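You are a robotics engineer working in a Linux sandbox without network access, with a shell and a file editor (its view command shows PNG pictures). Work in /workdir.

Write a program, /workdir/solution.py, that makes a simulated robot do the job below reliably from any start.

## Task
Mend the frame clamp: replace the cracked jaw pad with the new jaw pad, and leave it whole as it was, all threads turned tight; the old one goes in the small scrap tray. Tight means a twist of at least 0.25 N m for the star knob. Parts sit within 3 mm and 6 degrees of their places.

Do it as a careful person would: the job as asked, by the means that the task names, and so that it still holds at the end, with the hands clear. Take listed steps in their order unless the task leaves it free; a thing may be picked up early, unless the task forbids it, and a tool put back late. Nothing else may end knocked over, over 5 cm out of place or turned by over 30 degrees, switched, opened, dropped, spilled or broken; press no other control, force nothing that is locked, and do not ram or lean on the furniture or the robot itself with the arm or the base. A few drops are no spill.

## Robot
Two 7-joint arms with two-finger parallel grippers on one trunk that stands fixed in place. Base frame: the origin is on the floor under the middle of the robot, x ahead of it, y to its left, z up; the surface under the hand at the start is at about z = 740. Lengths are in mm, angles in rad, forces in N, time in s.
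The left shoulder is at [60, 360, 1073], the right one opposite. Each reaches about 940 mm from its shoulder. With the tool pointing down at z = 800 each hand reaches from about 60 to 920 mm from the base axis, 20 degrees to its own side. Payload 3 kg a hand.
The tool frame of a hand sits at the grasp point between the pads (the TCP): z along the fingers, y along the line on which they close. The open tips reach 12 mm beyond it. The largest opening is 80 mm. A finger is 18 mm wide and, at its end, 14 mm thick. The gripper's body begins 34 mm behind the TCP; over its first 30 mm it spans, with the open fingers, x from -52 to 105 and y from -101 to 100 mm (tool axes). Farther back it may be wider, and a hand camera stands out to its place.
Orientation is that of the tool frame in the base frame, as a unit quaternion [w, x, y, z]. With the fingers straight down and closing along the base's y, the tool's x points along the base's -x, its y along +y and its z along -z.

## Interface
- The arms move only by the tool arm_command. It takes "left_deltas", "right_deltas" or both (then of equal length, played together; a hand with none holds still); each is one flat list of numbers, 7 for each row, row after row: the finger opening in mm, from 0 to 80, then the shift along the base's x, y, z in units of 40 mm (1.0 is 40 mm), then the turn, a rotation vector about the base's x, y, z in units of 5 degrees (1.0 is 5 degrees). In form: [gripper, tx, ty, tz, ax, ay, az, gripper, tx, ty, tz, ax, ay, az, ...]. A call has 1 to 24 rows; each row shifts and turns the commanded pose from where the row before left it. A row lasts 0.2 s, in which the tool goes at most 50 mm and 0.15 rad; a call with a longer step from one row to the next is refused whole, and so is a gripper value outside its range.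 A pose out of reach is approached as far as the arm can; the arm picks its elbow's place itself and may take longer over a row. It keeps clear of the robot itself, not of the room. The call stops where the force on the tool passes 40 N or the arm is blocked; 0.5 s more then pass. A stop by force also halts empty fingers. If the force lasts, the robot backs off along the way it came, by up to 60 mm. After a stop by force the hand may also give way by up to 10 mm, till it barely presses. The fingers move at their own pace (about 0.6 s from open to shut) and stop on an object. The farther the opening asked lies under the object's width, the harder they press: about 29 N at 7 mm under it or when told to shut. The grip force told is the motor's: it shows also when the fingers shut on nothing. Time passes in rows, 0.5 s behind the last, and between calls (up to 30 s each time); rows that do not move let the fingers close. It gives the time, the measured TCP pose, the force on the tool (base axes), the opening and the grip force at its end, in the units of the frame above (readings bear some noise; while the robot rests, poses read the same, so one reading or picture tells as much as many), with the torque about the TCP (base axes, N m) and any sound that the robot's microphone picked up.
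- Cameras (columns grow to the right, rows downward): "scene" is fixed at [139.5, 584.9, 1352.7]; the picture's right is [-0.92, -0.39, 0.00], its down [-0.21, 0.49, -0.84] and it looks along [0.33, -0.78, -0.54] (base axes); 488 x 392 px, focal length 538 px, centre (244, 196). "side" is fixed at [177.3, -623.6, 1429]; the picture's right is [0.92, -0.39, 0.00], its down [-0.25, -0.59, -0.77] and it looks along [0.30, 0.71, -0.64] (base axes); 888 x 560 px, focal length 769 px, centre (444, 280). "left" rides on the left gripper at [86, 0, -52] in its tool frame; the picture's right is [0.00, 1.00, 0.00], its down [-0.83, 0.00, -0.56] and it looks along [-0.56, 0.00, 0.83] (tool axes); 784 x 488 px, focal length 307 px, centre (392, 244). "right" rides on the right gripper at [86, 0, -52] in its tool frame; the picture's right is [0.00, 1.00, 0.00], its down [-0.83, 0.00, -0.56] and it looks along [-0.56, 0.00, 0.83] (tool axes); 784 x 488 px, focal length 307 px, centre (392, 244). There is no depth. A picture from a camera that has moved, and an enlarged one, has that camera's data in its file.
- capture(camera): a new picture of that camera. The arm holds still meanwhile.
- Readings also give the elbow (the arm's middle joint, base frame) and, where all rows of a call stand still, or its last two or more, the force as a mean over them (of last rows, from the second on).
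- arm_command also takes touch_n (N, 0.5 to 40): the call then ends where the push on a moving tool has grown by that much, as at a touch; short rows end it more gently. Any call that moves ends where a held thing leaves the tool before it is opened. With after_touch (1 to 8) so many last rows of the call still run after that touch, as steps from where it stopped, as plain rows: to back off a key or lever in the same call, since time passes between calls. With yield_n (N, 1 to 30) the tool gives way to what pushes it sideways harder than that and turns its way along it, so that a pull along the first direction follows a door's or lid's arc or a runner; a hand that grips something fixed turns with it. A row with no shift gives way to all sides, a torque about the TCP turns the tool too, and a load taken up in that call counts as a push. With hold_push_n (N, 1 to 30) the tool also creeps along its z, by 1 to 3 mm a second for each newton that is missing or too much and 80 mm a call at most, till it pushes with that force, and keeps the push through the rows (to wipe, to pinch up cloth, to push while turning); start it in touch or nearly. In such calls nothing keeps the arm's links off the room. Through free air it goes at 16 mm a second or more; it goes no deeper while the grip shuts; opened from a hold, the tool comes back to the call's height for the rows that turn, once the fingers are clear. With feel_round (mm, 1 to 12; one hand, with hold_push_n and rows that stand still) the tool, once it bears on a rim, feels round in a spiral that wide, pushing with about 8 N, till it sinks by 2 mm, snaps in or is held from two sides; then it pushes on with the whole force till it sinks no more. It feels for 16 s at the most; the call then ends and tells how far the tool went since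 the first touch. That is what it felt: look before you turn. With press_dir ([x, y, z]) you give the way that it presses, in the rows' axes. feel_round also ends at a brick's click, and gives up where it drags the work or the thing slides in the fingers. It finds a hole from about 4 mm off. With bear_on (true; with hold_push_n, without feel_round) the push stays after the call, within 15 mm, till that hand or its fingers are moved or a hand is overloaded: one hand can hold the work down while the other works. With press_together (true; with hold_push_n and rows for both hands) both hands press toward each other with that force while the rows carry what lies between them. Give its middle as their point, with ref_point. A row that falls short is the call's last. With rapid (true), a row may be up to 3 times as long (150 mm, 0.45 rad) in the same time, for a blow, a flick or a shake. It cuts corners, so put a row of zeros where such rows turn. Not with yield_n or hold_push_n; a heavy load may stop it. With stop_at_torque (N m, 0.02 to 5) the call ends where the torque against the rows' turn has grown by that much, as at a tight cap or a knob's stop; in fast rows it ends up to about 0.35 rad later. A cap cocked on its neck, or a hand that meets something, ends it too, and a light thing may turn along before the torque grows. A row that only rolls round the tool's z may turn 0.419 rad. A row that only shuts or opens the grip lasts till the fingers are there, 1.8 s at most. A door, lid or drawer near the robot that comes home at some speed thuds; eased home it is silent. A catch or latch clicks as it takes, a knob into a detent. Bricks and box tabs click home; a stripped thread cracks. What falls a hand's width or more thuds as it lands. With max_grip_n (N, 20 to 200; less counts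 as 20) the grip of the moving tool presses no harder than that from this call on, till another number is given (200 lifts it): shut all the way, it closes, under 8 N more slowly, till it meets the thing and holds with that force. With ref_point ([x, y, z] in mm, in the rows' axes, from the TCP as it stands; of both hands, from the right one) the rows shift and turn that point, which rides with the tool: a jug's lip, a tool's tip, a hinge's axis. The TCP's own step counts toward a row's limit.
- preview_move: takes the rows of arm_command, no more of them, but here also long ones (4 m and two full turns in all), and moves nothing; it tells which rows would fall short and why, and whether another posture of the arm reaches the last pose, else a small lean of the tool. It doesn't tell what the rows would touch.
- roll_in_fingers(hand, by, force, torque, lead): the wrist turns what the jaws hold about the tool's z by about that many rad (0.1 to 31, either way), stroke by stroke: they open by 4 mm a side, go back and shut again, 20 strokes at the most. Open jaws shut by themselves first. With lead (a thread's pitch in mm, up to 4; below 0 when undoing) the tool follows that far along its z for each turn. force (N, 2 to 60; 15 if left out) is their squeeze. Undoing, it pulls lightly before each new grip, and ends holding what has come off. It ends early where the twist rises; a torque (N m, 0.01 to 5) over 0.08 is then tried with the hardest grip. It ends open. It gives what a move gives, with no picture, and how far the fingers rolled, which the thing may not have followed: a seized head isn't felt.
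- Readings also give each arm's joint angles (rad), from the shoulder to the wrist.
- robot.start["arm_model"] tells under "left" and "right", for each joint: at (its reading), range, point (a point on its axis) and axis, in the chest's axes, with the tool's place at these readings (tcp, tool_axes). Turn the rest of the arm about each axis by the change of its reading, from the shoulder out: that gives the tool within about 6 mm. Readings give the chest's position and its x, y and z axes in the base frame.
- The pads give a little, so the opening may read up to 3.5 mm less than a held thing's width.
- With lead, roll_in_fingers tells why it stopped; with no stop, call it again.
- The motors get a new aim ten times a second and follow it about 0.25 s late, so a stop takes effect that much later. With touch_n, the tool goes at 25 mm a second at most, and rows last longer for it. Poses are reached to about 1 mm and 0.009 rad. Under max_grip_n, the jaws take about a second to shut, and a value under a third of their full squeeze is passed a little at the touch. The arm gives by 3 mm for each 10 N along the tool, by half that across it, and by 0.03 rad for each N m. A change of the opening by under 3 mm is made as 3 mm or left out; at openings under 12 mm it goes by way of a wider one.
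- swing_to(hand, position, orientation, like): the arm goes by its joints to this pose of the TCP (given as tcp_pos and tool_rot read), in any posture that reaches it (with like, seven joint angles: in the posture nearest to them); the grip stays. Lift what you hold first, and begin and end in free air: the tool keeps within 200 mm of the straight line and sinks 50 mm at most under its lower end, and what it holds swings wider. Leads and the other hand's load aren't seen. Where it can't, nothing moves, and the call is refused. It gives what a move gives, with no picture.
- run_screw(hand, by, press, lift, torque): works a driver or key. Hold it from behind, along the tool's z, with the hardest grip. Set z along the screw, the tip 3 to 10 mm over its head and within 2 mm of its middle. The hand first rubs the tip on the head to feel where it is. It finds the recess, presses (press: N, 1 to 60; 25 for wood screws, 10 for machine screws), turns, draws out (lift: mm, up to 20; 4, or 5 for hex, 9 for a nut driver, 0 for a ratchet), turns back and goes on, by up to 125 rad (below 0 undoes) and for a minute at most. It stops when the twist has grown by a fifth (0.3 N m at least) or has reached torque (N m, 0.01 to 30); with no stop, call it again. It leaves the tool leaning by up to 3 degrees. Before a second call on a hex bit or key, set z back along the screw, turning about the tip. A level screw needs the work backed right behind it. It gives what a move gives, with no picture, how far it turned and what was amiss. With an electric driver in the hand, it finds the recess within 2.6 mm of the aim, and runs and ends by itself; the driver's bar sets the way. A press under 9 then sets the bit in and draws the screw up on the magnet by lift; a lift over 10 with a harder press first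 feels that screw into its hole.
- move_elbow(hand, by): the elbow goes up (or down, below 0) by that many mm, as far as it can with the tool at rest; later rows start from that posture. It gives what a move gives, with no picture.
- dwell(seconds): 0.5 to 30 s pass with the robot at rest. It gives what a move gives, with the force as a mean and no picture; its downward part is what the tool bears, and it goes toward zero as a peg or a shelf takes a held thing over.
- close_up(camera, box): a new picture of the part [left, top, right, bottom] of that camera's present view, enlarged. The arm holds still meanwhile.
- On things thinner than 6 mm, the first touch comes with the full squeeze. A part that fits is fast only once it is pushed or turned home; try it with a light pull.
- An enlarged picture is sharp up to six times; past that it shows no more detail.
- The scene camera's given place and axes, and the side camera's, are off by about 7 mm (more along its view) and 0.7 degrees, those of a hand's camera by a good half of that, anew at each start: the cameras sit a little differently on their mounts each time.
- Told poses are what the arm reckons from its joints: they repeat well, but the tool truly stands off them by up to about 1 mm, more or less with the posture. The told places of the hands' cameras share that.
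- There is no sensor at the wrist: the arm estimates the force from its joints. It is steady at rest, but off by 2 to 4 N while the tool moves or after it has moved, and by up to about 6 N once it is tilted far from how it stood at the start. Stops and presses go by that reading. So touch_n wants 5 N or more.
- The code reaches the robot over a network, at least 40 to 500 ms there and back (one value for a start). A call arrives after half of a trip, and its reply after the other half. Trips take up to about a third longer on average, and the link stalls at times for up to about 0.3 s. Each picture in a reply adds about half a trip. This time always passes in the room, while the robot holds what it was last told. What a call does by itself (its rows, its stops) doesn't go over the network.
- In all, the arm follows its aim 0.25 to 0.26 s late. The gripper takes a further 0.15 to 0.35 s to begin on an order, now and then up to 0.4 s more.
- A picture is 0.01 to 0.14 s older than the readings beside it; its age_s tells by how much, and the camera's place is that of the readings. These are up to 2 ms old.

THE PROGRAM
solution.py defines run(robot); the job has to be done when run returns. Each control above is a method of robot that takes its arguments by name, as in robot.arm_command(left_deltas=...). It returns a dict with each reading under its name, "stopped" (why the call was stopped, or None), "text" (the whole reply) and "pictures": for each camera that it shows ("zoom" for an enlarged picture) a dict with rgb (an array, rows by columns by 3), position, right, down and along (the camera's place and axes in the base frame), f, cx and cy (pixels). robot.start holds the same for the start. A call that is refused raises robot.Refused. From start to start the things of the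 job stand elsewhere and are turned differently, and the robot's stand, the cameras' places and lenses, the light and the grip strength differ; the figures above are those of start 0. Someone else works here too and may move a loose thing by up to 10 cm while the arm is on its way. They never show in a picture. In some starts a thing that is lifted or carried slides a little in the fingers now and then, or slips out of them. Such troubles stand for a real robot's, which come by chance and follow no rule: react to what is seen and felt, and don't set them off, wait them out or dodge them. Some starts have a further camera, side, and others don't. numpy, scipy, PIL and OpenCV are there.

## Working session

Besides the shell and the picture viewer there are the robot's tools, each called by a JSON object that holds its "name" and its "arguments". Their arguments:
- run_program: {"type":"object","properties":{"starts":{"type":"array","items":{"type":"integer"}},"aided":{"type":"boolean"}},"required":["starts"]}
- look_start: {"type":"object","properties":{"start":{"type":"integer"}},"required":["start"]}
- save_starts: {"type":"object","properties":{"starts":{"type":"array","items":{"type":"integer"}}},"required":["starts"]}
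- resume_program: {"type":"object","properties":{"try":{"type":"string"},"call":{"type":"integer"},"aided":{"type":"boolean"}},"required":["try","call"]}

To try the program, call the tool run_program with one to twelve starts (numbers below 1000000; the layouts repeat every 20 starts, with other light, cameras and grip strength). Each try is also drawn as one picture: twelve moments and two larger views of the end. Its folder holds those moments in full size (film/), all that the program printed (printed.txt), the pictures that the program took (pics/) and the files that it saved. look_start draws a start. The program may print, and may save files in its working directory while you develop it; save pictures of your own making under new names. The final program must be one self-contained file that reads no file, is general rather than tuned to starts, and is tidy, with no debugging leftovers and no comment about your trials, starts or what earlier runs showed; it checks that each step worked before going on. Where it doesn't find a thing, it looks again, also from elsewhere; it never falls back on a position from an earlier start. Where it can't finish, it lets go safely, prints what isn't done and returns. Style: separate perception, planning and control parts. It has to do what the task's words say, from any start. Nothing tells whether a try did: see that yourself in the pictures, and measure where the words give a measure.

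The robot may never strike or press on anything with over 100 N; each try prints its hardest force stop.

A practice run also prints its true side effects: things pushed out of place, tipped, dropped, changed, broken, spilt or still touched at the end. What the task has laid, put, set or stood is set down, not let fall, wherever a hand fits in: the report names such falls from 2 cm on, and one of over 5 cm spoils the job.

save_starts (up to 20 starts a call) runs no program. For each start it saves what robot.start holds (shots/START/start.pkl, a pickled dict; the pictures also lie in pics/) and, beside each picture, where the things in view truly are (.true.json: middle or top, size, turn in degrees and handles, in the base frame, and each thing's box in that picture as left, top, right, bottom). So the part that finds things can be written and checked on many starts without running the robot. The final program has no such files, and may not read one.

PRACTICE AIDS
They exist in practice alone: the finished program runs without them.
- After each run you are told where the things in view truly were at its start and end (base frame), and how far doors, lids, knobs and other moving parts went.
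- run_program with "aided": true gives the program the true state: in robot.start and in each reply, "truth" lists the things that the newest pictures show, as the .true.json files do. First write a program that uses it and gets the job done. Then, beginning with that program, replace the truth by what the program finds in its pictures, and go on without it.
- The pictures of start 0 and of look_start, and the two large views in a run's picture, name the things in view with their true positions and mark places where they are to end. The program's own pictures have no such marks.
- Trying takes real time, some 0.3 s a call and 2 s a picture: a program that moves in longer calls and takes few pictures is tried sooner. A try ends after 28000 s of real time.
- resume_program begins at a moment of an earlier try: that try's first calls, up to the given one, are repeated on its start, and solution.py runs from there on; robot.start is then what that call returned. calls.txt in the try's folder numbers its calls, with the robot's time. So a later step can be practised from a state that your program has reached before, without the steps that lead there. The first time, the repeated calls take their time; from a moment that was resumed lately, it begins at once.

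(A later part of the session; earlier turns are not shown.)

```bash
cd /workdir; ls; wc -l src/*.py devhook.py; cat build.sh; cat src/a_geom.py src/b_models.py src/c_parts.py
```

```text
P1.pkl
P2.pkl
ba.py
build.sh
dbg0.py
dev.py
devhook.py
lib0.py
lst.py
mm.py
mont.py
old
pics
runs
shapes_p.py
shots
solution.py
src
start0
summ.py
t1.py
t2.py
t3.py
t4.py
v
x_collect.py
  100 src/a_geom.py
  103 src/b_models.py
  124 src/c_parts.py
  294 src/d_percep.py
  313 src/e_scene.py
  246 src/f_plan.py
   96 src/g_control.py
  428 src/h_job.py
   99 devhook.py
 1803 total
#!/bin/bash
cd /workdir; cat src/[a-z]_*.py > solution.py
[ "$1" = dev ] && cat devhook.py $2 >> solution.py
python3 -c "import solution" && wc -l solution.py
"""Mend the frame clamp: swap the cracked jaw pad for the new one.

Parts of this file: geometry, models, perception, planning, control, the job.
Lengths are in mm and angles in degrees; a pose is a 4 x 4 matrix.
"""
import itertools
from collections import namedtuple
from functools import cached_property

import cv2
import numpy as np
from scipy.spatial.transform import Rotation


# ============================================================== geometry

def shift(x=0.0, y=0.0, z=0.0):
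    pose = np.eye(4)
    pose[:3, 3] = x, y, z
    return pose


def turn(axis, degrees):
    pose = np.eye(4)
    pose[:3, :3] = Rotation.from_euler(axis, degrees, degrees=True).as_matrix()
    return pose


def nudge(step):
    """The pose of a shift (mm) and a rotation vector (rad)."""
    pose = shift(*step[:3])
    pose[:3, :3] = Rotation.from_rotvec(step[3:]).as_matrix()
    return pose


def about(point, motion):
    """The same motion, made about a point."""
    return shift(*point) @ motion @ shift(*-np.asarray(point, float))


def inverse(pose):
    return np.linalg.inv(pose)


def apply(pose, points):
    return np.asarray(points, float) @ pose[:3, :3].T + pose[:3, 3]


def rotation_vector(matrix):
    return Rotation.from_matrix(matrix[:3, :3]).as_rotvec()


def unit(vectors):
    return vectors / np.maximum(np.linalg.norm(vectors, axis=-1, keepdims=True), 1e-9)


def dot(a, b):
    return np.sum(a * b, axis=-1)


def wrap(angle, period=360.0):
    return (angle + period / 2) % period - period / 2


def heading(pose, axis=0):
    return float(np.degrees(np.arctan2(pose[1, axis], pose[0, axis])))


def angle_between(a, b):
    return float(np.degrees(np.arccos(np.clip(dot(unit(a), unit(b)), -1, 1))))


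def lean(pose):
    """How far the z axis of a pose is from straight up."""
    return angle_between(pose[:3, 2], np.array([0.0, 0.0, 1.0]))


def twist_between(a, b):
    """The angle of the turn that takes one pose to another."""
    return float(np.degrees(np.linalg.norm(rotation_vector(inverse(a) @ b))))


def lattice(*axes):
    return np.array(list(itertools.product(*axes)), float)


def at_height(pose, z):
    return shift(z=z - pose[2, 3]) @ pose


def gap_xy(a, b):
    return float(np.linalg.norm(a[:2, 3] - b[:2, 3]))


def meeting_point(origins, directions):
    """The point nearest to some lines."""
    across = np.eye(3) - directions[:, :, None] * directions[:, None, :]
    return np.linalg.solve(across.sum(0), np.einsum("nij,nj->i", across, origins))


# ================================================================ models

class Shape:
    """A surface as triangles, and points along its edges.

    A row of `edges` holds the point, the edge's direction, the normals of the
    two faces that meet there, the length it stands for, the radius by which the
    edge is rounded, and whether it shows also where it is no outline.
    """

    SPACING = 1.5

    def __init__(self, triangles, edges):
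        self.triangles = np.asarray(triangles, float).reshape(-1, 3, 3)
        self.edges = np.asarray(edges, float).reshape(-1, 15)
        self.points = self.edges[:, :3]
        self.middle = (self.points.min(0) + self.points.max(0)) / 2

    def __add__(self, other):
        return Shape(np.concatenate([self.triangles, other.triangles]),
                     np.concatenate([self.edges, other.edges]))

    def placed(self, pose):
        edges = self.edges.copy()
        edges[:, :3] = apply(pose, edges[:, :3])
        for column in (3, 6, 9):
            edges[:, column:column + 3] = edges[:, column:column + 3] @ pose[:3, :3].T
        return Shape(apply(pose, self.triangles), edges)

    def without_edges(self, where):
        return Shape(self.triangles, self.edges[~where(*self.edges[:, :3].T)])

    @classmethod
    def edge_rows(cls, a, b, normal_a, normal_b, radius, sharp):
        length = np.linalg.norm(b - a)
        if length < 1e-6:
            return []
        count = int(np.ceil(length / cls.SPACING))
        return [[*(a + (b - a) * (i + 0.5) / count), *((b - a) / length),
                 *normal_a, *normal_b, length / count, radius, sharp] for i in range(count)]


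def loft(rings, radius=0.0, caps=True, sharp_from=35.0):
    """A solid through closed rings that run anticlockwise and follow each other along z."""
    rings = np.asarray(rings, float)
    ahead = np.roll(rings, -1, axis=1)
    normals = unit(np.cross(ahead[1:] - rings[:-1], rings[1:] - ahead[:-1]))
    triangles = [np.stack([rings[:-1], ahead[:-1], ahead[1:]], 2).reshape(-1, 3, 3),
                 np.stack([rings[:-1], ahead[1:], rings[1:]], 2).reshape(-1, 3, 3)]
    if caps:
        middles = np.broadcast_to(rings.mean(1, keepdims=True), rings.shape)
        triangles += [np.stack([middles[0], ahead[0], rings[0]], 1),
                      np.stack([middles[-1], rings[-1], ahead[-1]], 1)]
        up = np.broadcast_to([0.0, 0.0, 1.0], normals[:1].shape)
        bands = np.concatenate([-up, normals, up])
    else:
        bands = np.concatenate([normals[-1:], normals])
    edges = []

    def add(a, b, normal_a, normal_b):
        sharp = dot(normal_a, normal_b) < np.cos(np.radians(sharp_from))
        edges.extend(Shape.edge_rows(a, b, normal_a, normal_b, radius * sharp, sharp))

    for i, k in np.ndindex(len(bands) - 1, rings.shape[1]):
        add(rings[i, k], ahead[i, k], bands[i, k], bands[i + 1, k])
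    for i, k in np.ndindex(normals.shape[:2]):
        add(rings[i, k], rings[i + 1, k], normals[i, k - 1], normals[i, k])
    return Shape(np.concatenate(triangles), edges)


def marking(points, normal, closed=False):
    """A line that lies on a face with this normal."""
    points, normal = np.asarray(points, float), unit(np.asarray(normal, float))
    ends = np.roll(points, -1, axis=0) if closed else points[1:]
    return Shape([], [row for a, b in zip(points, ends)
                      for row in Shape.edge_rows(a, b, normal, normal, 0.0, True)])


def ring(radius, z, x=0.0, count=40):
    angle = np.linspace(0, 2 * np.pi, count, endpoint=False)
    return np.stack([x + radius * np.cos(angle), radius * np.sin(angle), np.full(count, z)], 1)


def turned(profile, x=0.0, count=40, **options):
    return loft([ring(radius, z, x, count) for radius, z in profile], **options)


def oblong(x0, x1, y0, y1, z, corner=0.0):
    steps = np.linspace(0, 90, 7) if corner else [0]
    centres = [(x1 - corner, y1 - corner), (x0 + corner, y1 - corner),
               (x0 + corner, y0 + corner), (x1 - corner, y0 + corner)]
    return [(x + corner * np.cos(a), y + corner * np.sin(a), z)
            for i, (x, y) in enumerate(centres) for a in np.radians(90 * i + np.array(steps))]


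def block(x0, x1, y0, y1, z0, z1, radius=0.0, corner=0.0):
    return loft([oblong(x0, x1, y0, y1, z, corner) for z in (z0, z1)], radius)


def joined(shapes):
    return sum(shapes[1:], shapes[0])


# The hand, in its tool frame.

DOWN = turn("y", 180)
MOUNT = shift(86.4, 0, -51.55) @ turn("z", 90) @ turn("x", -34.22)
HAND_FOCAL, HAND_PICTURE = 307.0, np.array([784.0, 488.0])
TIP = 12.4
FINGER = (loft([oblong(-10.5, 10.5, 16, 27, -26), oblong(-9, 9, 8, 15, -7)])
          + block(-9, 9, 0, 14, -7, 12))


def finger_marks(opening):
    """The edges of the finger pads that the hand's camera sees best."""
    flank, back = (1, 0, 0), (0, 0, -1)
    lines = [(flank, (9.04, 9.23, -4.4), (9.04, 9.23, 7.6)),
             (flank, (9.04, 1.5, 9.61), (9.04, 8.2, 9.61)),
             (flank, (9.04, 2.0, -5.38), (9.04, 7.7, -5.38)),
             (back, (-8.47, 1.5, -5.38), (-8.47, 7.1, -5.38)),
             (back, (-7.5, 8.08, -5.38), (8.0, 8.08, -5.38))]
    return joined([marking([(x, side * (opening / 2 + y), z) for x, y, z in ends], normal)
                   for side in (1, -1) for normal, *ends in lines])


def hand_underside(opening, shut_to):
    """Points on the hand that may meet something, while the fingers go between two openings."""
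    across = np.linspace(-9, 9, 7)
    finger = np.concatenate(
        [lattice(across, np.linspace(shut_to / 2 + 2, opening / 2 + 14, 9), [TIP]),
         lattice([-9, 9], np.linspace(shut_to / 2 + 2, opening / 2 + 14, 5), [-6, 0, 6])]
        + [lattice(across * 1.2, [opening / 2 + y], [z]) for y, z in ((17, -9), (22, -17), (27, -25))])
    return np.concatenate([finger, finger * (1, -1, 1),
                           lattice(np.linspace(-32, 32, 11), np.linspace(-102, 102, 31), [-32, -62]),
                           lattice(np.linspace(38, 105, 11), np.linspace(-30, 30, 10), [-32, -62]),
                           lattice(np.linspace(-52, -38, 3), np.linspace(-70, 70, 21), [-41, -62])])


# The kit. A shape's origin is under its middle or its bolt hole; x runs from the stud to the pad.

PITCH = 1.25
STUD_TOP = 86.0
THREAD_LENGTH = 7.5
TRAY_FLOOR = 4.0
BOARD_THICKNESS = 9.0

Pinch = namedtuple("Pinch", "middle axis width rise spare")
Pinch.__doc__ = """A way to grip: the fingers close along `axis` on `middle`.

The grasp point lies `rise` behind the middle, and may lie `spare` farther back.
"""
Design = namedtuple("Design", "shape seat lead_in pinches rests twins")
Design.__doc__ = """What is known of a part.

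`seat` is its pose on the lower jaw, which guides it over the last `lead_in` mm;
`rests` are the turns in which it can lie still; `twins` turn it into itself.
"""


def spins(step):
    return [turn("z", angle) for angle in np.arange(0, 360, step)]


def lower_jaw_shape():
    outer, inner = (24.0, 78.0, -24.7, 24.7), (27.6, 74.4, -20.9, 20.9)
    return joined([
        block(-48.9, 77.6, -25, 25, 0, 20, 2.5).without_edges(lambda x, y, z: z < 9),
        loft([oblong(*outer, 20), oblong(*outer, 29.55), oblong(*inner, 29.55),
              oblong(*inner, 20), oblong(*outer, 20)], 0.8, caps=False),
        turned([(12.5, 20), (12.5, 52)], count=24),
        turned([(4, 52), (4, STUD_TOP - 3), (3.14, STUD_TOP)], count=16),
        turned([(9.54, 20), (9.54, 52)], -33.9, count=24),
        turned([(4.46, 52), (4.46, 65), (3.14, 68)], -33.9, count=16),
        turned([(12.93, -125), (12.93, -50)], count=24).placed(shift(z=23.85) @ turn("y", 90))])


def tray_design():
    rings = [oblong(-55 + inset, 55 - inset, -44.3 + inset, 44.3 - inset, z, 10 - inset)
             for inset, z in ((2, 0), (0, 28), (2.2, 28), (3.3, TRAY_FLOOR))]
    return Design(loft(rings, 1.7), None, None, [], [np.eye(4)], spins(180))


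def pad_design():
    groove = [(13.65 * u, 27.3 - 3.05 * (1 - u * u)) for u in np.linspace(1, -1, 9)]
    profile = [(-21.95, 0), (21.95, 0), (21.95, 30), (13.65, 30), *groove, (-13.65, 30), (-21.95, 30)]
    shape = loft([[(x, z, y) for x, z in profile] for y in (-19.95, 19.95)], 0.8).placed(turn("x", 90))
    pinches = [Pinch((0, 0, 15), (0, 1, 0), 39.9, 10, 4), Pinch((0, 0, 15), (1, 0, 0), 43.9, 10, 8)]
    rests = [np.eye(4), turn("x", 90), turn("y", 90), turn("x", 180)]
    return Design(shape, shift(51, 0, 20), 9.6, pinches, rests, spins(180))


def upper_jaw_design():
    arch = [(51 + 14.1 * u, 5.9 * (1 - u * u)) for u in np.linspace(-1, 1, 11)]
    body = block(-50, 77.85, -21.95, 21.95, 0, 18, corner=8.1)
    shape = joined(
        [body.without_edges(lambda x, y, z: (z < 1) & (abs(x - 51) < 14.5))]
        + [marking(ring(radius, z, x, 20), (0, 0, z - 9), True)
           for x, radius in ((0, 4.67), (-34, 5.16)) for z in (0, 18)]
        + [marking([(x, side * 21.95, z) for x, z in arch], (0, side, 0)) for side in (1, -1)])
    pinches = [Pinch((14, 0, 9), (0, 1, 0), 43.9, 5, 5), Pinch((14, 0, 9), (0, 0, 1), 18, 8, 8)]
    rests = [np.eye(4), turn("x", 90), turn("x", -90), turn("x", 180)]
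    return Design(shape, shift(z=52), STUD_TOP - 52, pinches, rests, [np.eye(4)])


def washer_design():
    shape = turned([(14.9, 0), (14.9, 6), (5.24, 6), (5.24, 0), (14.9, 0)], caps=False, radius=0.5)
    pinches = [Pinch((0, 0, 3), spin[:3, 0], 29.8, 10.5, 1.5) for spin in spins(15)[:12]]
    pinches.append(Pinch((0, 0, 3), (0, 0, 1), 6, 6, 6))
    twins = spins(15) + [spin @ about((0, 0, 3), turn("x", 180)) for spin in spins(15)]
    return Design(shape, shift(z=70), STUD_TOP - 70, pinches, [np.eye(4), turn("x", 90)], twins)


def knob_design():
    angle = np.linspace(0, 2 * np.pi, 60, endpoint=False)
    star = (22.5 + 2.5 * np.cos(5 * angle)) * np.array([np.cos(angle), np.sin(angle)])
    rings = [np.column_stack([scale * star.T, np.full(60, z)])
             for scale, z in ((0.5, 11.9), (0.92, 12), (1, 15), (1, 24.9), (0.88, 28))]
    shape = loft(rings, sharp_from=45) + turned([(10.9, 0), (10.9, 11.9)])
    pinches = [Pinch(apply(spin, (2, 0, 20)), spin[:3, 0], 45.9, -2, 10) for spin in spins(72)]
    rests = [np.eye(4), turn("x", 180), turn("y", -47), turn("y", -90)]
    return Design(shape, shift(z=76), STUD_TOP - 76, pinches, rests, spins(72))


LOWER_JAW, CRADLE, TRAY = lower_jaw_shape(), block(-56, 85, -33, 33, 0, 9), tray_design()
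PAD, UPPER_JAW, WASHER, KNOB = pad_design(), upper_jaw_design(), washer_design(), knob_design()
```

```bash
cd /workdir; cat src/d_percep.py src/e_scene.py
```

```text
# ============================================================ perception

FAINT_EDGE = 7.0
EDGE_SPREAD = 0.8

# How far a fit may move something: along x, y, z (mm), then about them (degrees).
MOUNT_SLACK = (3, 3, 3, 0.6, 0.6, 0.6)
ARM_SLACK = (0.3, 0.3, 0.3, 0.04, 0.04, 0.04)


class Body:
    """A shape at a pose in the base frame, or in the tool frame if it rides with the hand."""

    def __init__(self, shape, pose=None, in_hand=False):
        self.shape, self.pose, self.in_hand = shape, pose, in_hand

    @property
    def middle(self):
        return apply(self.pose, self.shape.middle)

    @property
    def points(self):
        return apply(self.pose, self.shape.points)


class Camera:
    """Where a hand's camera sits relative to its told place, and how the board looks to it."""

    def __init__(self):
        self.correction = np.eye(4)
        self.wood = np.array([5.0, 0.2, 0.27])


class View:
    """A picture of a hand's camera, with the fingers' opening at that moment."""

    def __init__(self, picture, camera, opening):
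        self.rgb = picture["rgb"]
        self.f, self.centre = picture["f"], np.array([picture["cx"], picture["cy"]]) - 0.5
        axes = np.stack([picture[k] for k in ("right", "down", "along")], 1)
        self.told = shift(*picture["position"])
        self.told[:3, :3] = Rotation.from_matrix(axes).as_matrix()
        self.camera, self.opening, self.tool = camera, opening, self.told @ inverse(MOUNT)
        self.fingers = [Body(FINGER, turn("z", side) @ shift(y=opening / 2), True) for side in (0, 180)]
        self.drift = np.eye(4)
        self.grain = max(0.8, 0.45 * self.f / HAND_FOCAL)
        self.image = cv2.GaussianBlur(np.sqrt(self.rgb.astype(np.float32) + 4) * 16, (0, 0), 0.8)

    def pose(self, in_hand=False):
        """The camera's pose in the base frame, or in the tool frame."""
        if in_hand:
            return MOUNT @ self.camera.correction
        return self.told @ self.drift @ self.camera.correction

    def seen(self, body):
        """A body's pose in the camera's frame."""
        return inverse(self.pose(body.in_hand)) @ body.pose

    def pixels(self, points):
        return self.centre + self.f * points[..., :2] / np.maximum(points[..., 2:], 1.0)

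    def shows(self, pixels, margin=3):
        size = np.array(self.rgb.shape[1::-1])
        return np.all((pixels > margin) & (pixels < size - 1 - margin), axis=-1)

    def on_level(self, pixel, z):
        """The point at height z that a pixel shows."""
        pose = self.pose()
        ray = pose[:3, :3] @ np.append((np.asarray(pixel) - self.centre) / self.f, 1.0)
        return pose[:3, 3] + ray * (z - pose[2, 3]) / min(ray[2], -0.05)

    def project(self, points):
        return self.pixels(apply(inverse(self.pose()), points))

    def scale_at(self, point, in_hand=False):
        """Pixels for each mm at a point."""
        return self.f / max(apply(inverse(self.pose(in_hand)), point)[2], 1.0)

    def silhouette(self, bodies):
        mask = np.zeros(self.rgb.shape[:2], np.uint8)
        triangles = covering(self, bodies)
        for corners in self.pixels(triangles[triangles[:, :, 2].min(1) > 5]).round().astype(np.int32):
            cv2.fillConvexPoly(mask, corners, 1)
        return mask.astype(bool)

    @cached_property
    def tints(self):
        """For each pixel: log brightness, log of red over green, log of green over blue."""
        smooth = cv2.GaussianBlur(self.rgb.astype(np.float32), (0, 0), self.grain)
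        red, green, blue = np.moveaxis(np.log(smooth + 8), 2, 0)
        return np.stack([green, red - green, green - blue], 2)

    @cached_property
    def slopes(self):
        """Products of the picture's gradients, and how clear an edge each pixel lies on."""
        smooth = cv2.GaussianBlur(self.image, (0, 0), 0.6 * self.grain)
        gx, gy = (cv2.Sobel(smooth, cv2.CV_32F, *order) * float(self.grain / 3) for order in ((1, 0), (0, 1)))
        xx, xy, yy = dot(gx, gx), dot(gx, gy), dot(gy, gy)
        return xx, xy, yy, (xx + yy) / (xx + yy + (1.5 * FAINT_EDGE) ** 2)

    def edge_maps(self, tolerance):
        """For each of eight directions, how clear an edge there is within some pixels."""
        xx, xy, yy, clarity = self.slopes
        disc = cv2.getStructuringElement(cv2.MORPH_ELLIPSE, (2 * int(tolerance / 2) + 1,) * 2)
        maps = []
        for angle in np.arange(8) * np.pi / 8:
            c, s = float(np.cos(angle)), float(np.sin(angle))
            share = (c * c * xx + 2 * c * s * xy + s * s * yy) / (xx + yy + 1e-3)
            maps.append(cv2.GaussianBlur(cv2.dilate(clarity * share ** 4, disc), (0, 0), tolerance / 2))
        return np.stack(maps)


def covering(view, bodies):
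    """The triangles of these bodies that face the camera, in its frame."""
    triangles = np.concatenate([np.zeros((0, 3, 3))]
                               + [apply(view.seen(body), body.shape.triangles) for body in bodies])
    a, b, c = triangles.transpose(1, 0, 2)
    return triangles[dot(np.cross(b - a, c - a), a) < 0]


def hidden(points, triangles, clear=1.2):
    """Which points lie behind one of the triangles, all in the camera's frame."""
    a, b, c = triangles.transpose(1, 0, 2)
    normals = np.cross(b - a, c - a)
    inside = (points @ np.cross(a, b).T <= 0) & (points @ np.cross(b, c).T <= 0)
    inside &= points @ np.cross(c, a).T <= 0
    i, k = np.nonzero(inside)
    share = dot(a[k], normals[k]) / np.minimum(dot(points[i], normals[k]), -1e-9)
    behind = (share > 0) & ((1 - share) * np.linalg.norm(points[i], axis=1) > clear)
    return np.bincount(i[behind], minlength=len(points)) > 0


def visible_edges(view, body, others):
    """The edge points of a body that a view shows among the others, in the camera's frame.

    Gives the points, their directions, and the weight of each: the length
    that it stands for, halved where it is no outline.
    """
    pose = view.seen(body)
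    edges = body.shape.edges
    sight = inverse(pose)[:3, 3] - edges[:, :3]
    front_a, front_b = dot(edges[:, 6:9], sight) > 0, dot(edges[:, 9:12], sight) > 0
    outline = front_a != front_b
    keep = outline | (front_a & (edges[:, 14] > 0))
    edges, sight, outline = edges[keep], unit(sight[keep]), outline[keep]
    along, radius = edges[:, 3:6], edges[:, 13:14]
    middle = unit(edges[:, 6:9] + edges[:, 9:12])
    across = np.cross(along, sight)
    length = edges[:, 12] * np.linalg.norm(across, axis=1)
    across = unit(across) * np.sign(dot(across, middle))[:, None]
    axis = edges[:, :3] - radius * middle / np.maximum(dot(middle, edges[:, 6:9]), 0.5)[:, None]
    points = apply(pose, axis + radius * np.where(outline[:, None], across, middle))
    keep = (points[:, 2] > 10) & view.shows(view.pixels(points)) & (length > 0.05)
    if len(body.shape.triangles):
        keep[keep] = ~hidden(apply(pose, edges[keep, :3]), covering(view, [body]), 2.5)
        keep[keep] = ~hidden(points[keep], covering(view, [b for b in others if b is not body] + view.fingers))
    return points[keep], along[keep] @ pose[:3, :3].T, (length * np.where(outline, 1.0, 0.5))[keep]


def image_normals(view, points, along):
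    tangent = unit(view.pixels(points + 0.1 * along) - view.pixels(points))
    return np.stack([-tangent[:, 1], tangent[:, 0]], 1)


def sweep(view, body, poses, shifts, maps, others=()):
    """Tries a body at each pose with each shift. Gives (score, pose) for each pose, best first."""
    results = []
    for pose in poses:
        points, along, weight = visible_edges(view, Body(body.shape, pose, body.in_hand),
                                              [other for other in others if other is not body])
        normals = image_normals(view, points, along)
        direction = np.round(np.arctan2(normals[:, 1], normals[:, 0]) * 8 / np.pi).astype(int) % 8
        pixels = view.pixels(points + (shifts @ view.pose(body.in_hand)[:3, :3])[:, None])
        u, v = np.moveaxis(np.clip(pixels.round().astype(int), 0, np.array(maps.shape[:0:-1]) - 1), 2, 0)
        scores = maps[direction, v, u] @ weight / max(weight.sum(), 25.0)
        results.append((scores.max(), shift(*shifts[scores.argmax()]) @ pose))
    return sorted(results, key=lambda result: -result[0])


def find_edges(view, points, along, reach):
    """Looks across each model edge for an edge in the picture, up to `reach` mm away.

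    Gives the normal of the plane through the camera and the edge that was
    found, and how clear that edge is (0 to 1).
    """
    pixels, normal = view.pixels(points), image_normals(view, points, along)
    tangent = np.stack([normal[:, 1], -normal[:, 0]], 1)
    span = np.maximum(reach * view.f / points[:, 2], 1.5)[:, None]
    pitch = view.grain / 2
    half = int(np.ceil(span.max() / pitch)) + 3
    steps = np.arange(-half, half + 1) * pitch
    line = pixels[:, None] + steps[None, :, None] * normal[:, None]
    profile = sum(cv2.remap(view.image, (line + side * view.grain * tangent[:, None]).astype(np.float32),
                            None, cv2.INTER_LINEAR, borderMode=cv2.BORDER_REPLICATE)
                  for side in (-2, -1, 0, 1, 2)) / 5
    change = np.linalg.norm(profile[:, 4:] - profile[:, :-4], axis=2)
    before, here, after = change[:, :-2], change[:, 1:-1], change[:, 2:]
    steps = steps[3:-3]
    peak = (here >= before) & (here > after) & (np.abs(steps) <= span)
    merit = peak * here / (here + 3 * FAINT_EDGE) * np.exp(-0.7 * (steps / span) ** 2)
    rows, best = np.arange(len(points)), merit.argmax(1)
    before, here, after = before[rows, best], here[rows, best], after[rows, best]
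    offset = steps[best] + pitch * 0.5 * (after - before) / np.maximum(2 * here - before - after, 1e-3)
    clarity = (merit[rows, best] > 0) * here ** 2 / (here ** 2 + FAINT_EDGE ** 2)
    found = pixels + np.clip(offset, -span[:, 0], span[:, 0])[:, None] * normal - view.centre
    return unit(np.column_stack([normal, -dot(found, normal) / view.f])), clarity


Sight = namedtuple("Sight", "view body points planes weight clarity")


def sight_edges(view, body, others, reach):
    """Pairs points on a body's edges (in its own frame) with the picture's edges near them."""
    points, along, weight = visible_edges(view, body, others)
    planes, clarity = find_edges(view, points, along, reach) if len(points) else (points, weight)
    return Sight(view, body, apply(inverse(view.seen(body)), points), planes, weight, clarity)


def motion_rows(planes, points, frame):
    """How the distances of points from planes change as a frame that carries them moves."""
    return np.hstack([planes @ frame[:3, :3], np.cross(points - frame[:3, 3], planes) @ frame[:3, :3]])


def fit(views, slacks, others=(), reaches=(2.5, 1.5, 0.9, 0.6), gauges=()):
    """Moves each body in `slacks` until its edges lie on those in the pictures.

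    `gauges` are views of the fingers; with them the camera's mount is fitted too.
    Gives each body's support: the share of its visible edges that the pictures confirm.
    """
    unknowns = dict(slacks)
    if gauges:
        unknowns[gauges[0].camera] = MOUNT_SLACK
    if len(views) > 1:
        unknowns.update({view: ARM_SLACK for view in views})
    column = {owner: 6 * i for i, owner in enumerate(unknowns)}
    sigma = np.concatenate([[*slack[:3], *np.radians(slack[3:])] for slack in unknowns.values()])
    stiffness, travelled = 1 / np.maximum(sigma, 1e-5) ** 2, np.zeros(len(sigma))
    pairs = [(view, body) for view in views for body in slacks]
    pairs += [(view, Body(finger_marks(view.opening), np.eye(4), True)) for view in gauges]
    everything = list(dict.fromkeys([*slacks, *others]))
    for reach in reaches:
        sights = [sight_edges(view, body, everything, reach) for view, body in pairs]
        for _ in range(4):
            normal, pull = np.diag(stiffness), -stiffness * travelled
            for view, body, local, planes, weight, clarity in sights:
                points = apply(view.seen(body), local)
                miss = dot(planes, points)
                rows = np.zeros((len(points), len(sigma)))
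                frame = inverse(view.pose(body.in_hand)) @ shift(*body.middle)
                by_camera = -motion_rows(planes, points, np.eye(4))
                for owner, change in ((body, motion_rows(planes, points, frame)), (view.camera, by_camera),
                                      (None if body.in_hand else view, by_camera)):
                    if owner in column:
                        rows[:, column[owner]:column[owner] + 6] = change
                trust = weight * clarity / (1 + (miss / (0.35 * reach)) ** 2) / EDGE_SPREAD ** 2
                normal += rows.T @ (rows * trust[:, None])
                pull -= rows.T @ (trust * miss)
            step = np.linalg.solve(normal, pull)
            travelled += step
            for owner, first in column.items():
                motion = nudge(step[first:first + 6])
                if isinstance(owner, Body):
                    owner.pose = about(owner.middle, motion) @ owner.pose
                elif isinstance(owner, View):
                    owner.drift = owner.drift @ motion
                else:
                    owner.correction = owner.correction @ motion
    supports = {body: support([sight for sight in sights if sight.body is body]) for body in slacks}
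    if gauges:
        supports[gauges[0].camera] = support(sights[-len(gauges):])
    return supports


def support(sights):
    confirmed = 0.0
    for view, body, local, planes, weight, clarity in sights:
        points = apply(view.seen(body), local)
        close = np.abs(dot(planes, points)) < np.maximum(0.4, 0.8 * points[:, 2] / view.f)
        confirmed += np.sum(weight * clarity * close)
    return confirmed / max(sum(sight.weight.sum() for sight in sights), 25.0)


def calibrate_on_fingers(gauges):
    """Finds the camera's mount from views of the fingers. Gives the support."""
    view, camera = gauges[-1], gauges[-1].camera
    camera.correction = np.eye(4)
    marks = Body(finger_marks(view.opening), in_hand=True)
    shifts = lattice(np.arange(-12, 12.1, 0.7), np.arange(-12, 12.1, 0.7), np.arange(-18, 18.1, 1.3))
    maps = view.edge_maps(0.7 * view.scale_at(np.zeros(3), True))
    _, pose = sweep(view, marks, [np.eye(4)], shifts @ MOUNT[:3, :3].T, maps)[0]
    camera.correction = inverse(MOUNT) @ inverse(pose) @ MOUNT
    return fit([], {}, reaches=(1.5, 1.2, 0.8, 0.5), gauges=gauges)[camera]


# Each colour as a test on a pixel's tints less those of the board's wood.
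COLOURS = {
    "green": lambda light, warm, yellow: warm < -0.42,
    "red": lambda light, warm, yellow: (warm > 0.3) & (yellow < 0.05),
    "brass": lambda light, warm, yellow: ((yellow > 0.3) | (light > 0.25)) & (warm > -0.18),
    "brown": lambda light, warm, yellow: (light < -0.4) & (abs(warm - 0.05) < 0.25) & (abs(yellow) < 0.2),
    "black": lambda light, warm, yellow: (light < -0.15) & (yellow < -0.12) & (abs(warm + 0.15) < 0.25),
    "wood": lambda light, warm, yellow: (abs(warm + yellow) < 0.2) & (abs(warm - yellow) < 0.2),
< truncated lines 303-328 >
...   return np.stack([x, y, np.full(x.shape, z)], 2)


def grown(mask, radius):
    disc = cv2.getStructuringElement(cv2.MORPH_ELLIPSE, (2 * int(abs(radius)) + 1,) * 2)
    return (cv2.dilate if radius > 0 else cv2.erode)(mask.astype(np.uint8), disc).astype(bool)


def colour_mask(view, colour):
    return COLOURS[colour](*np.moveaxis(view.tints - view.camera.wood, 2, 0))


def patches(view, mask, z):
    """The patches of a mask as (place at height z, area in square mm)."""
    _, _, stats, centres = cv2.connectedComponentsWithStats(grown(grown(mask, -1), 2).astype(np.uint8))
    places = [view.on_level(centre, z) for centre in centres[1:]]
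    return [(place, size / view.scale_at(place) ** 2) for place, size in zip(places, stats[1:, 4])]


class Part(Body):
    """A loose thing. Its pose is None while it isn't known where it is."""

    def __init__(self, name, design, colour):
        super().__init__(design.shape)
        self.name, self.design, self.colour = name, design, colour


class Scene:
    """What is believed of the bench, and how pictures put that right."""

    def __init__(self):
        self.base = Body(LOWER_JAW)
        self.old_pad = Part("cracked jaw pad", PAD, "brown")
        self.new_pad = Part("new jaw pad", PAD, "green")
        self.jaw = Part("upper jaw", UPPER_JAW, "black")
        self.washer = Part("thrust washer", WASHER, "brass")
        self.knob = Part("star knob", KNOB, "green")
        self.tray = Part("scrap tray", TRAY, "red")
        self.parts = [self.old_pad, self.new_pad, self.jaw, self.washer, self.knob]
        self.level = 745.0
        self.bare = np.zeros(GRID_SIZE[::-1], bool)
        self.board = self.bare.copy()

    def bodies(self, without=None):
        return [body for body in (self.base, self.tray, *self.parts)
                if body.pose is not None and body is not without]

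    def seat(self, part):
        return self.base.pose @ part.design.seat

    def assume_whole(self, pose):
        """Takes the clamp to stand there, put together with its old pad."""
        self.base.pose, self.level = pose, pose[2, 3]
        for part in (self.old_pad, self.jaw, self.washer, self.knob):
            part.pose = self.seat(part)

    def clamp_outline(self):
        """The whole clamp as one shape, with the knob taken as round."""
        knob = turned([(22.5, 12), (22.5, 27)], count=20).placed(KNOB.seat)
        return LOWER_JAW + UPPER_JAW.shape.placed(UPPER_JAW.seat) + knob

    def spot_clamp(self, view):
        """Looks for the clamp under each green patch of a wide view. Tells whether it is there."""
        clamp = Body(self.clamp_outline())
        shifts = lattice(np.arange(-12, 13, 2), np.arange(-12, 13, 2), [0])
        maps, results = view.edge_maps(4), [(0.0, None)]
        for place, area in patches(view, colour_mask(view, "green"), self.level + 100):
            if 700 < area < 4500:
                poses = [shift(*place[:2], self.level) @ spin for spin in spins(5)]
                results.append(sweep(view, clamp, poses, shifts, maps)[0])
        score, pose = max(results, key=lambda result: result[0])
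        if score > 0.3:
            self.assume_whole(pose)
        return score > 0.3

    def measure_clamp(self, views, gauges):
        """Fits the whole clamp, the board's level and the camera's mount to views from all round."""
        clamp = Body(self.clamp_outline(), self.base.pose)
        shifts = lattice(np.arange(-24, 25, 1.5), np.arange(-24, 25, 1.5), [0])
        poses = [clamp.pose @ turn("z", angle) for angle in (-4, -2, 0, 2, 4)]
        found = [sweep(view, clamp, poses, shifts, view.edge_maps(2 * view.scale_at(clamp.middle)))[0][1]
                 for view in views]
        eyes, mark = np.array([view.pose()[:3, 3] for view in views]), (0, 0, 70)
        point = meeting_point(eyes, unit(np.array([apply(pose, mark) for pose in found]) - eyes))
        clamp.pose = shift(*(point - apply(found[0], mark))) @ found[0]
        fit(views, {clamp: (3, 3, 3, 0.01, 0.01, 3)}, reaches=(3, 2, 1.5), gauges=gauges)
        self.assume_whole(clamp.pose)
        self.knob.pose = sweep(views[0], self.knob, [self.knob.pose @ spin for spin in spins(4)[:18]],
                               np.zeros((1, 3)), views[0].edge_maps(4))[0][1]
        slacks = {body: (1, 1, 0.4, 0.01, 0.01, 2) for body in (self.base, self.jaw, self.knob)}
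        supports = fit(views, slacks, self.bodies(), reaches=(1.5, 1.2, 0.9, 0.6), gauges=gauges)
        self.level = float(np.mean([self.base.pose[2, 3], self.jaw.pose[2, 3] - UPPER_JAW.seat[2, 3],
                                    self.knob.pose[2, 3] - KNOB.seat[2, 3]]))
        self.base.pose = at_height(self.base.pose, self.level)
        self.old_pad.pose, self.washer.pose = self.seat(self.old_pad), self.seat(self.washer)
        return min(supports.values()) > GOOD_SUPPORT

    def learn_wood(self, view):
        """Takes the board's tints from beside the clamp in a wide view."""
        beside = lattice(np.arange(-120, 121, 5), [-90, -75, -60, 60, 75, 90], [0])
        pixels = view.project(apply(self.base.pose, beside))
        u, v = pixels[view.shows(pixels)].round().astype(int).T
        clear = ~view.silhouette(self.bodies() + view.fingers)[v, u]
        if clear.sum() > 50:
            view.camera.wood = np.median(view.tints[v[clear], u[clear]], axis=0)

    def map_board(self, view):
        """Notes the board's outline from a wide view, and where it shows plain wood."""
        pixels = view.project(grid_points(self.level)).astype(np.float32)
        wood, plain = (cv2.remap(mask.astype(np.uint8), pixels, None, cv2.INTER_NEAREST) > 0
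                       for mask in (colour_mask(view, "wood"), view.slopes[3] < 0.85))
        _, labels = cv2.connectedComponents(grown(wood, -3).astype(np.uint8))
        near = on_grid(labels, apply(self.base.pose, ring(110, 0)))
        if near.any():
            wood = grown(labels == np.bincount(near[near > 0]).argmax(), 3)
            self.bare = wood & plain
            box = cv2.boxPoints(cv2.minAreaRect(cv2.findNonZero((wood | self.board).astype(np.uint8))))
            self.board = cv2.fillConvexPoly(np.zeros(wood.shape, np.uint8), box.round().astype(np.int32), 1) > 0

    def floor_under(self, point):
        """The height of the board, the tray's floor or the bench at a point."""
        if self.tray.pose is not None and np.all(np.abs(apply(inverse(self.tray.pose), point)[:2]) < (52, 42)):
            return self.tray.pose[2, 3] + TRAY_FLOOR
        return self.level if on_grid(self.board, point) else self.level - BOARD_THICKNESS

    def likely_places(self, view, part):
        """Where a view shows the part's colour with nothing known to account for it."""
        alike = [body for body in self.bodies(part) if getattr(body, "colour", "black") == part.colour]
        mask = colour_mask(view, part.colour) & ~grown(view.silhouette(alike + view.fingers), 2)
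        size = np.sort(np.ptp(part.shape.points, axis=0))
        near_board = grown(self.board, 110 / CELL)
        found = [(abs(np.log(area / (size[1] * size[2]))), place)
                 for place, area in patches(view, mask, self.level + size[0] / 2)
                 if 0.2 * size[0] * size[1] < area < 4 * size[1] * size[2] and on_grid(near_board, place)]
        return [place for _, place in sorted(found, key=lambda item: item[0])]

    def likeness(self, view, part):
        """How much of what the view should show of a part has its colour."""
        eye = view.pose(part.in_hand)[:3, 3]
        nearer = [body for body in self.bodies(part) if body.in_hand or not part.in_hand and
                  np.linalg.norm(body.middle - eye) < np.linalg.norm(part.middle - eye)]
        shown = view.silhouette([part]) & ~view.silhouette(nearer + view.fingers)
        return float(colour_mask(view, part.colour)[shown].sum() / max(shown.sum(), 30))

    def ways_to_lie(self, view, part, place):
        """The turns in which a part seen toward a place may lie, each with the height of its foot."""
        ways = [(rest, self.floor_under(place)) for rest in part.design.rests]
        if part is not self.tray:
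            seat = self.seat(part) @ shift(z=THREAD_LENGTH * (part is self.knob))
            middle = apply(seat, part.shape.middle)
            if np.linalg.norm(view.on_level(view.project(place), middle[2]) - middle) < 25:
                ways.append((np.eye(4), seat[2, 3]))
        return ways

    def recognise(self, view, part, place):
        """Tries the part lying in each of its ways near a place. Tells whether one fits."""
        width = np.ptp(part.shape.points, axis=0).max() / 5 + 4
        shifts = lattice(np.arange(-width, width, 1.5), np.arange(-width, width, 1.5), [0])
        maps, others = view.edge_maps(2 * view.scale_at(place)), self.bodies(part)
        best, chosen = 0.0, None
        for rest, floor in self.ways_to_lie(view, part, place):
            middle, low = apply(rest, part.shape.middle), apply(rest, part.shape.points)[:, 2].min()
            centre = view.on_level(view.project(place), floor + middle[2] - low)
            poses = [shift(*centre) @ spin @ shift(*-middle) @ rest for spin in spins(10)]
            for _, pose in sweep(view, part, poses, shifts, maps, others)[:3]:
                part.pose = pose
                found = fit([view], {part: FLAT_SLACK}, others)[part]
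                evidence = (found - 0.35) * visible_edges(view, part, others)[2].sum()
                if evidence > best and found > GOOD_SUPPORT and self.likeness(view, part) > GOOD_LIKENESS:
                    best, chosen = evidence, part.pose
        part.pose = chosen
        return chosen is not None

    def confirm(self, view, part, slack=FLAT_SLACK):
        """Fits a part that should be about where it is believed to be. Tells whether it is."""
        believed, others = part.pose, self.bodies(part)
        found = fit([view], {part: slack}, others)[part]
        if found < SURE_SUPPORT:
            first = part.pose
            poses = [about(apply(believed, part.shape.middle), turn("z", angle)) @ believed
                     for angle in (0, -5, 5, -10, 10)]
            shifts = lattice(np.arange(-9, 10), np.arange(-9, 10), [0])
            part.pose = sweep(view, part, poses, shifts, view.edge_maps(1.5 * view.scale_at(part.middle)),
                              others)[0][1]
            again = fit([view], {part: slack}, others)[part]
            found, part.pose = max((found, first), (again, part.pose), key=lambda item: item[0])
        if found < GOOD_SUPPORT or self.likeness(view, part) < GOOD_LIKENESS:
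            part.pose = None
        return part.pose is not None

    def refit_clamp(self, view):
        """Follows the small play of the lower jaw in its cradle; what sits on it goes along."""
        before = self.base.pose
        riders = [part for part in self.parts if self.is_seated(part) or part is self.knob and self.on_stud()]
        found = fit([view], {self.base: BASE_SLACK}, self.bodies(), reaches=(1.8, 1.2, 0.8, 0.6))[self.base]
        if found < 0.4:
            self.base.pose = before
        for part in riders:
            part.pose = self.base.pose @ inverse(before) @ part.pose
        return found

    def fit_held(self, view, part, pinch):
        """Fits a part between the fingers, where it may have slid or swung. Gives its pose, or None."""
        squeeze = min(1.0, view.opening / pinch.width) if part.design is PAD else 1.0
        scale = np.eye(4)
        scale[:3, :3] += (squeeze - 1) * np.outer(pinch.axis, pinch.axis)
        held = Body(part.shape.placed(about(pinch.middle, scale)), part.pose, True)
        found = fit([view], {held: HELD_SLACK})[held]
        if found < SURE_SUPPORT:
            first = held.pose
            poses = [turn("y", angle) @ part.pose for angle in np.arange(-30, 31, 3)]
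            shifts = lattice(np.arange(-14, 15), [0], np.arange(-14, 15))
            results = [(found, first)]
            for _, pose in sweep(view, held, poses, shifts, view.edge_maps(1.2 * view.scale_at(held.middle, True)))[:3]:
                held.pose = pose
                results.append((fit([view], {held: HELD_SLACK})[held], held.pose))
            found, held.pose = max(results, key=lambda item: item[0])
        return held.pose if found > GOOD_SUPPORT else None

    def lies_free(self, part):
        return part.pose is not None and not part.in_hand

    def is_seated(self, part):
        if not self.lies_free(part):
            return False
        off = inverse(self.seat(part)) @ part.pose
        miss = apply(off, part.shape.middle) - part.shape.middle
        twist = min(twist_between(off, twin) for twin in part.design.twins)
        if part is self.washer:
            twist = min(lean(off), 180 - lean(off))
        return np.hypot(*miss[:2]) < 2.5 and abs(miss[2]) < 2.2 and twist < 4.5

    def knob_rise(self):
        return self.knob.pose[2, 3] - self.seat(self.knob)[2, 3]

    def on_stud(self):
        return (self.lies_free(self.knob) and gap_xy(self.knob.pose, self.base.pose) < 4
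                and -5 < self.knob_rise() < THREAD_LENGTH + 2 and lean(self.knob.pose) < 8)

    def on_clamp(self, part):
        if not self.lies_free(part):
            return False
        x, y, z = apply(inverse(self.base.pose), part.points).T
        return bool(np.any((x > -50) & (x < 78) & (abs(y) < 23) & (z > 18)))

    def is_scrapped(self):
        pad = self.old_pad
        return (self.lies_free(pad) and self.tray.pose is not None
                and np.all(np.abs(apply(inverse(self.tray.pose), pad.points)[:, :2]) < (56, 46))
                and pad.points[:, 2].min() < self.tray.pose[2, 3] + TRAY_FLOOR + 4)


def alignment(direction, wanted):
    """The least turn that takes one direction to another."""
    axis = unit(np.cross(direction, wanted))
    return nudge([0, 0, 0, *(axis * np.radians(angle_between(direction, wanted)))])


def centred(pose, pinch):
    """Where a part at this pose in the tool frame ends when the fingers shut on it."""
    middle, axis = apply(pose, pinch.middle), pose[:3, :3] @ pinch.axis
    return shift(y=-middle[1]) @ about(middle, alignment(axis, np.array([0, np.sign(axis[1]), 0]))) @ pose


def sight_error(view, part, seen):
    """How far a fit of a held part is off along the line of sight, judged by its known height."""
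    middle = apply(seen, part.shape.middle)
    ray = middle - view.pose(True)[:3, 3]
    up = view.tool[2, :3]
    return ray * np.clip(dot(middle - part.middle, up) / dot(ray, up), -0.03, 0.03)


def settled(part, z):
    """A part's pose made level, if it is nearly so, with its origin at height z."""
    up = part.pose[:3, 2] * np.sign(part.pose[2, 2])
    if angle_between(up, np.array([0.0, 0.0, 1.0])) > 4.5:
        return part.pose
    return at_height(about(part.middle, alignment(up, np.array([0.0, 0.0, 1.0]))) @ part.pose, z)
```

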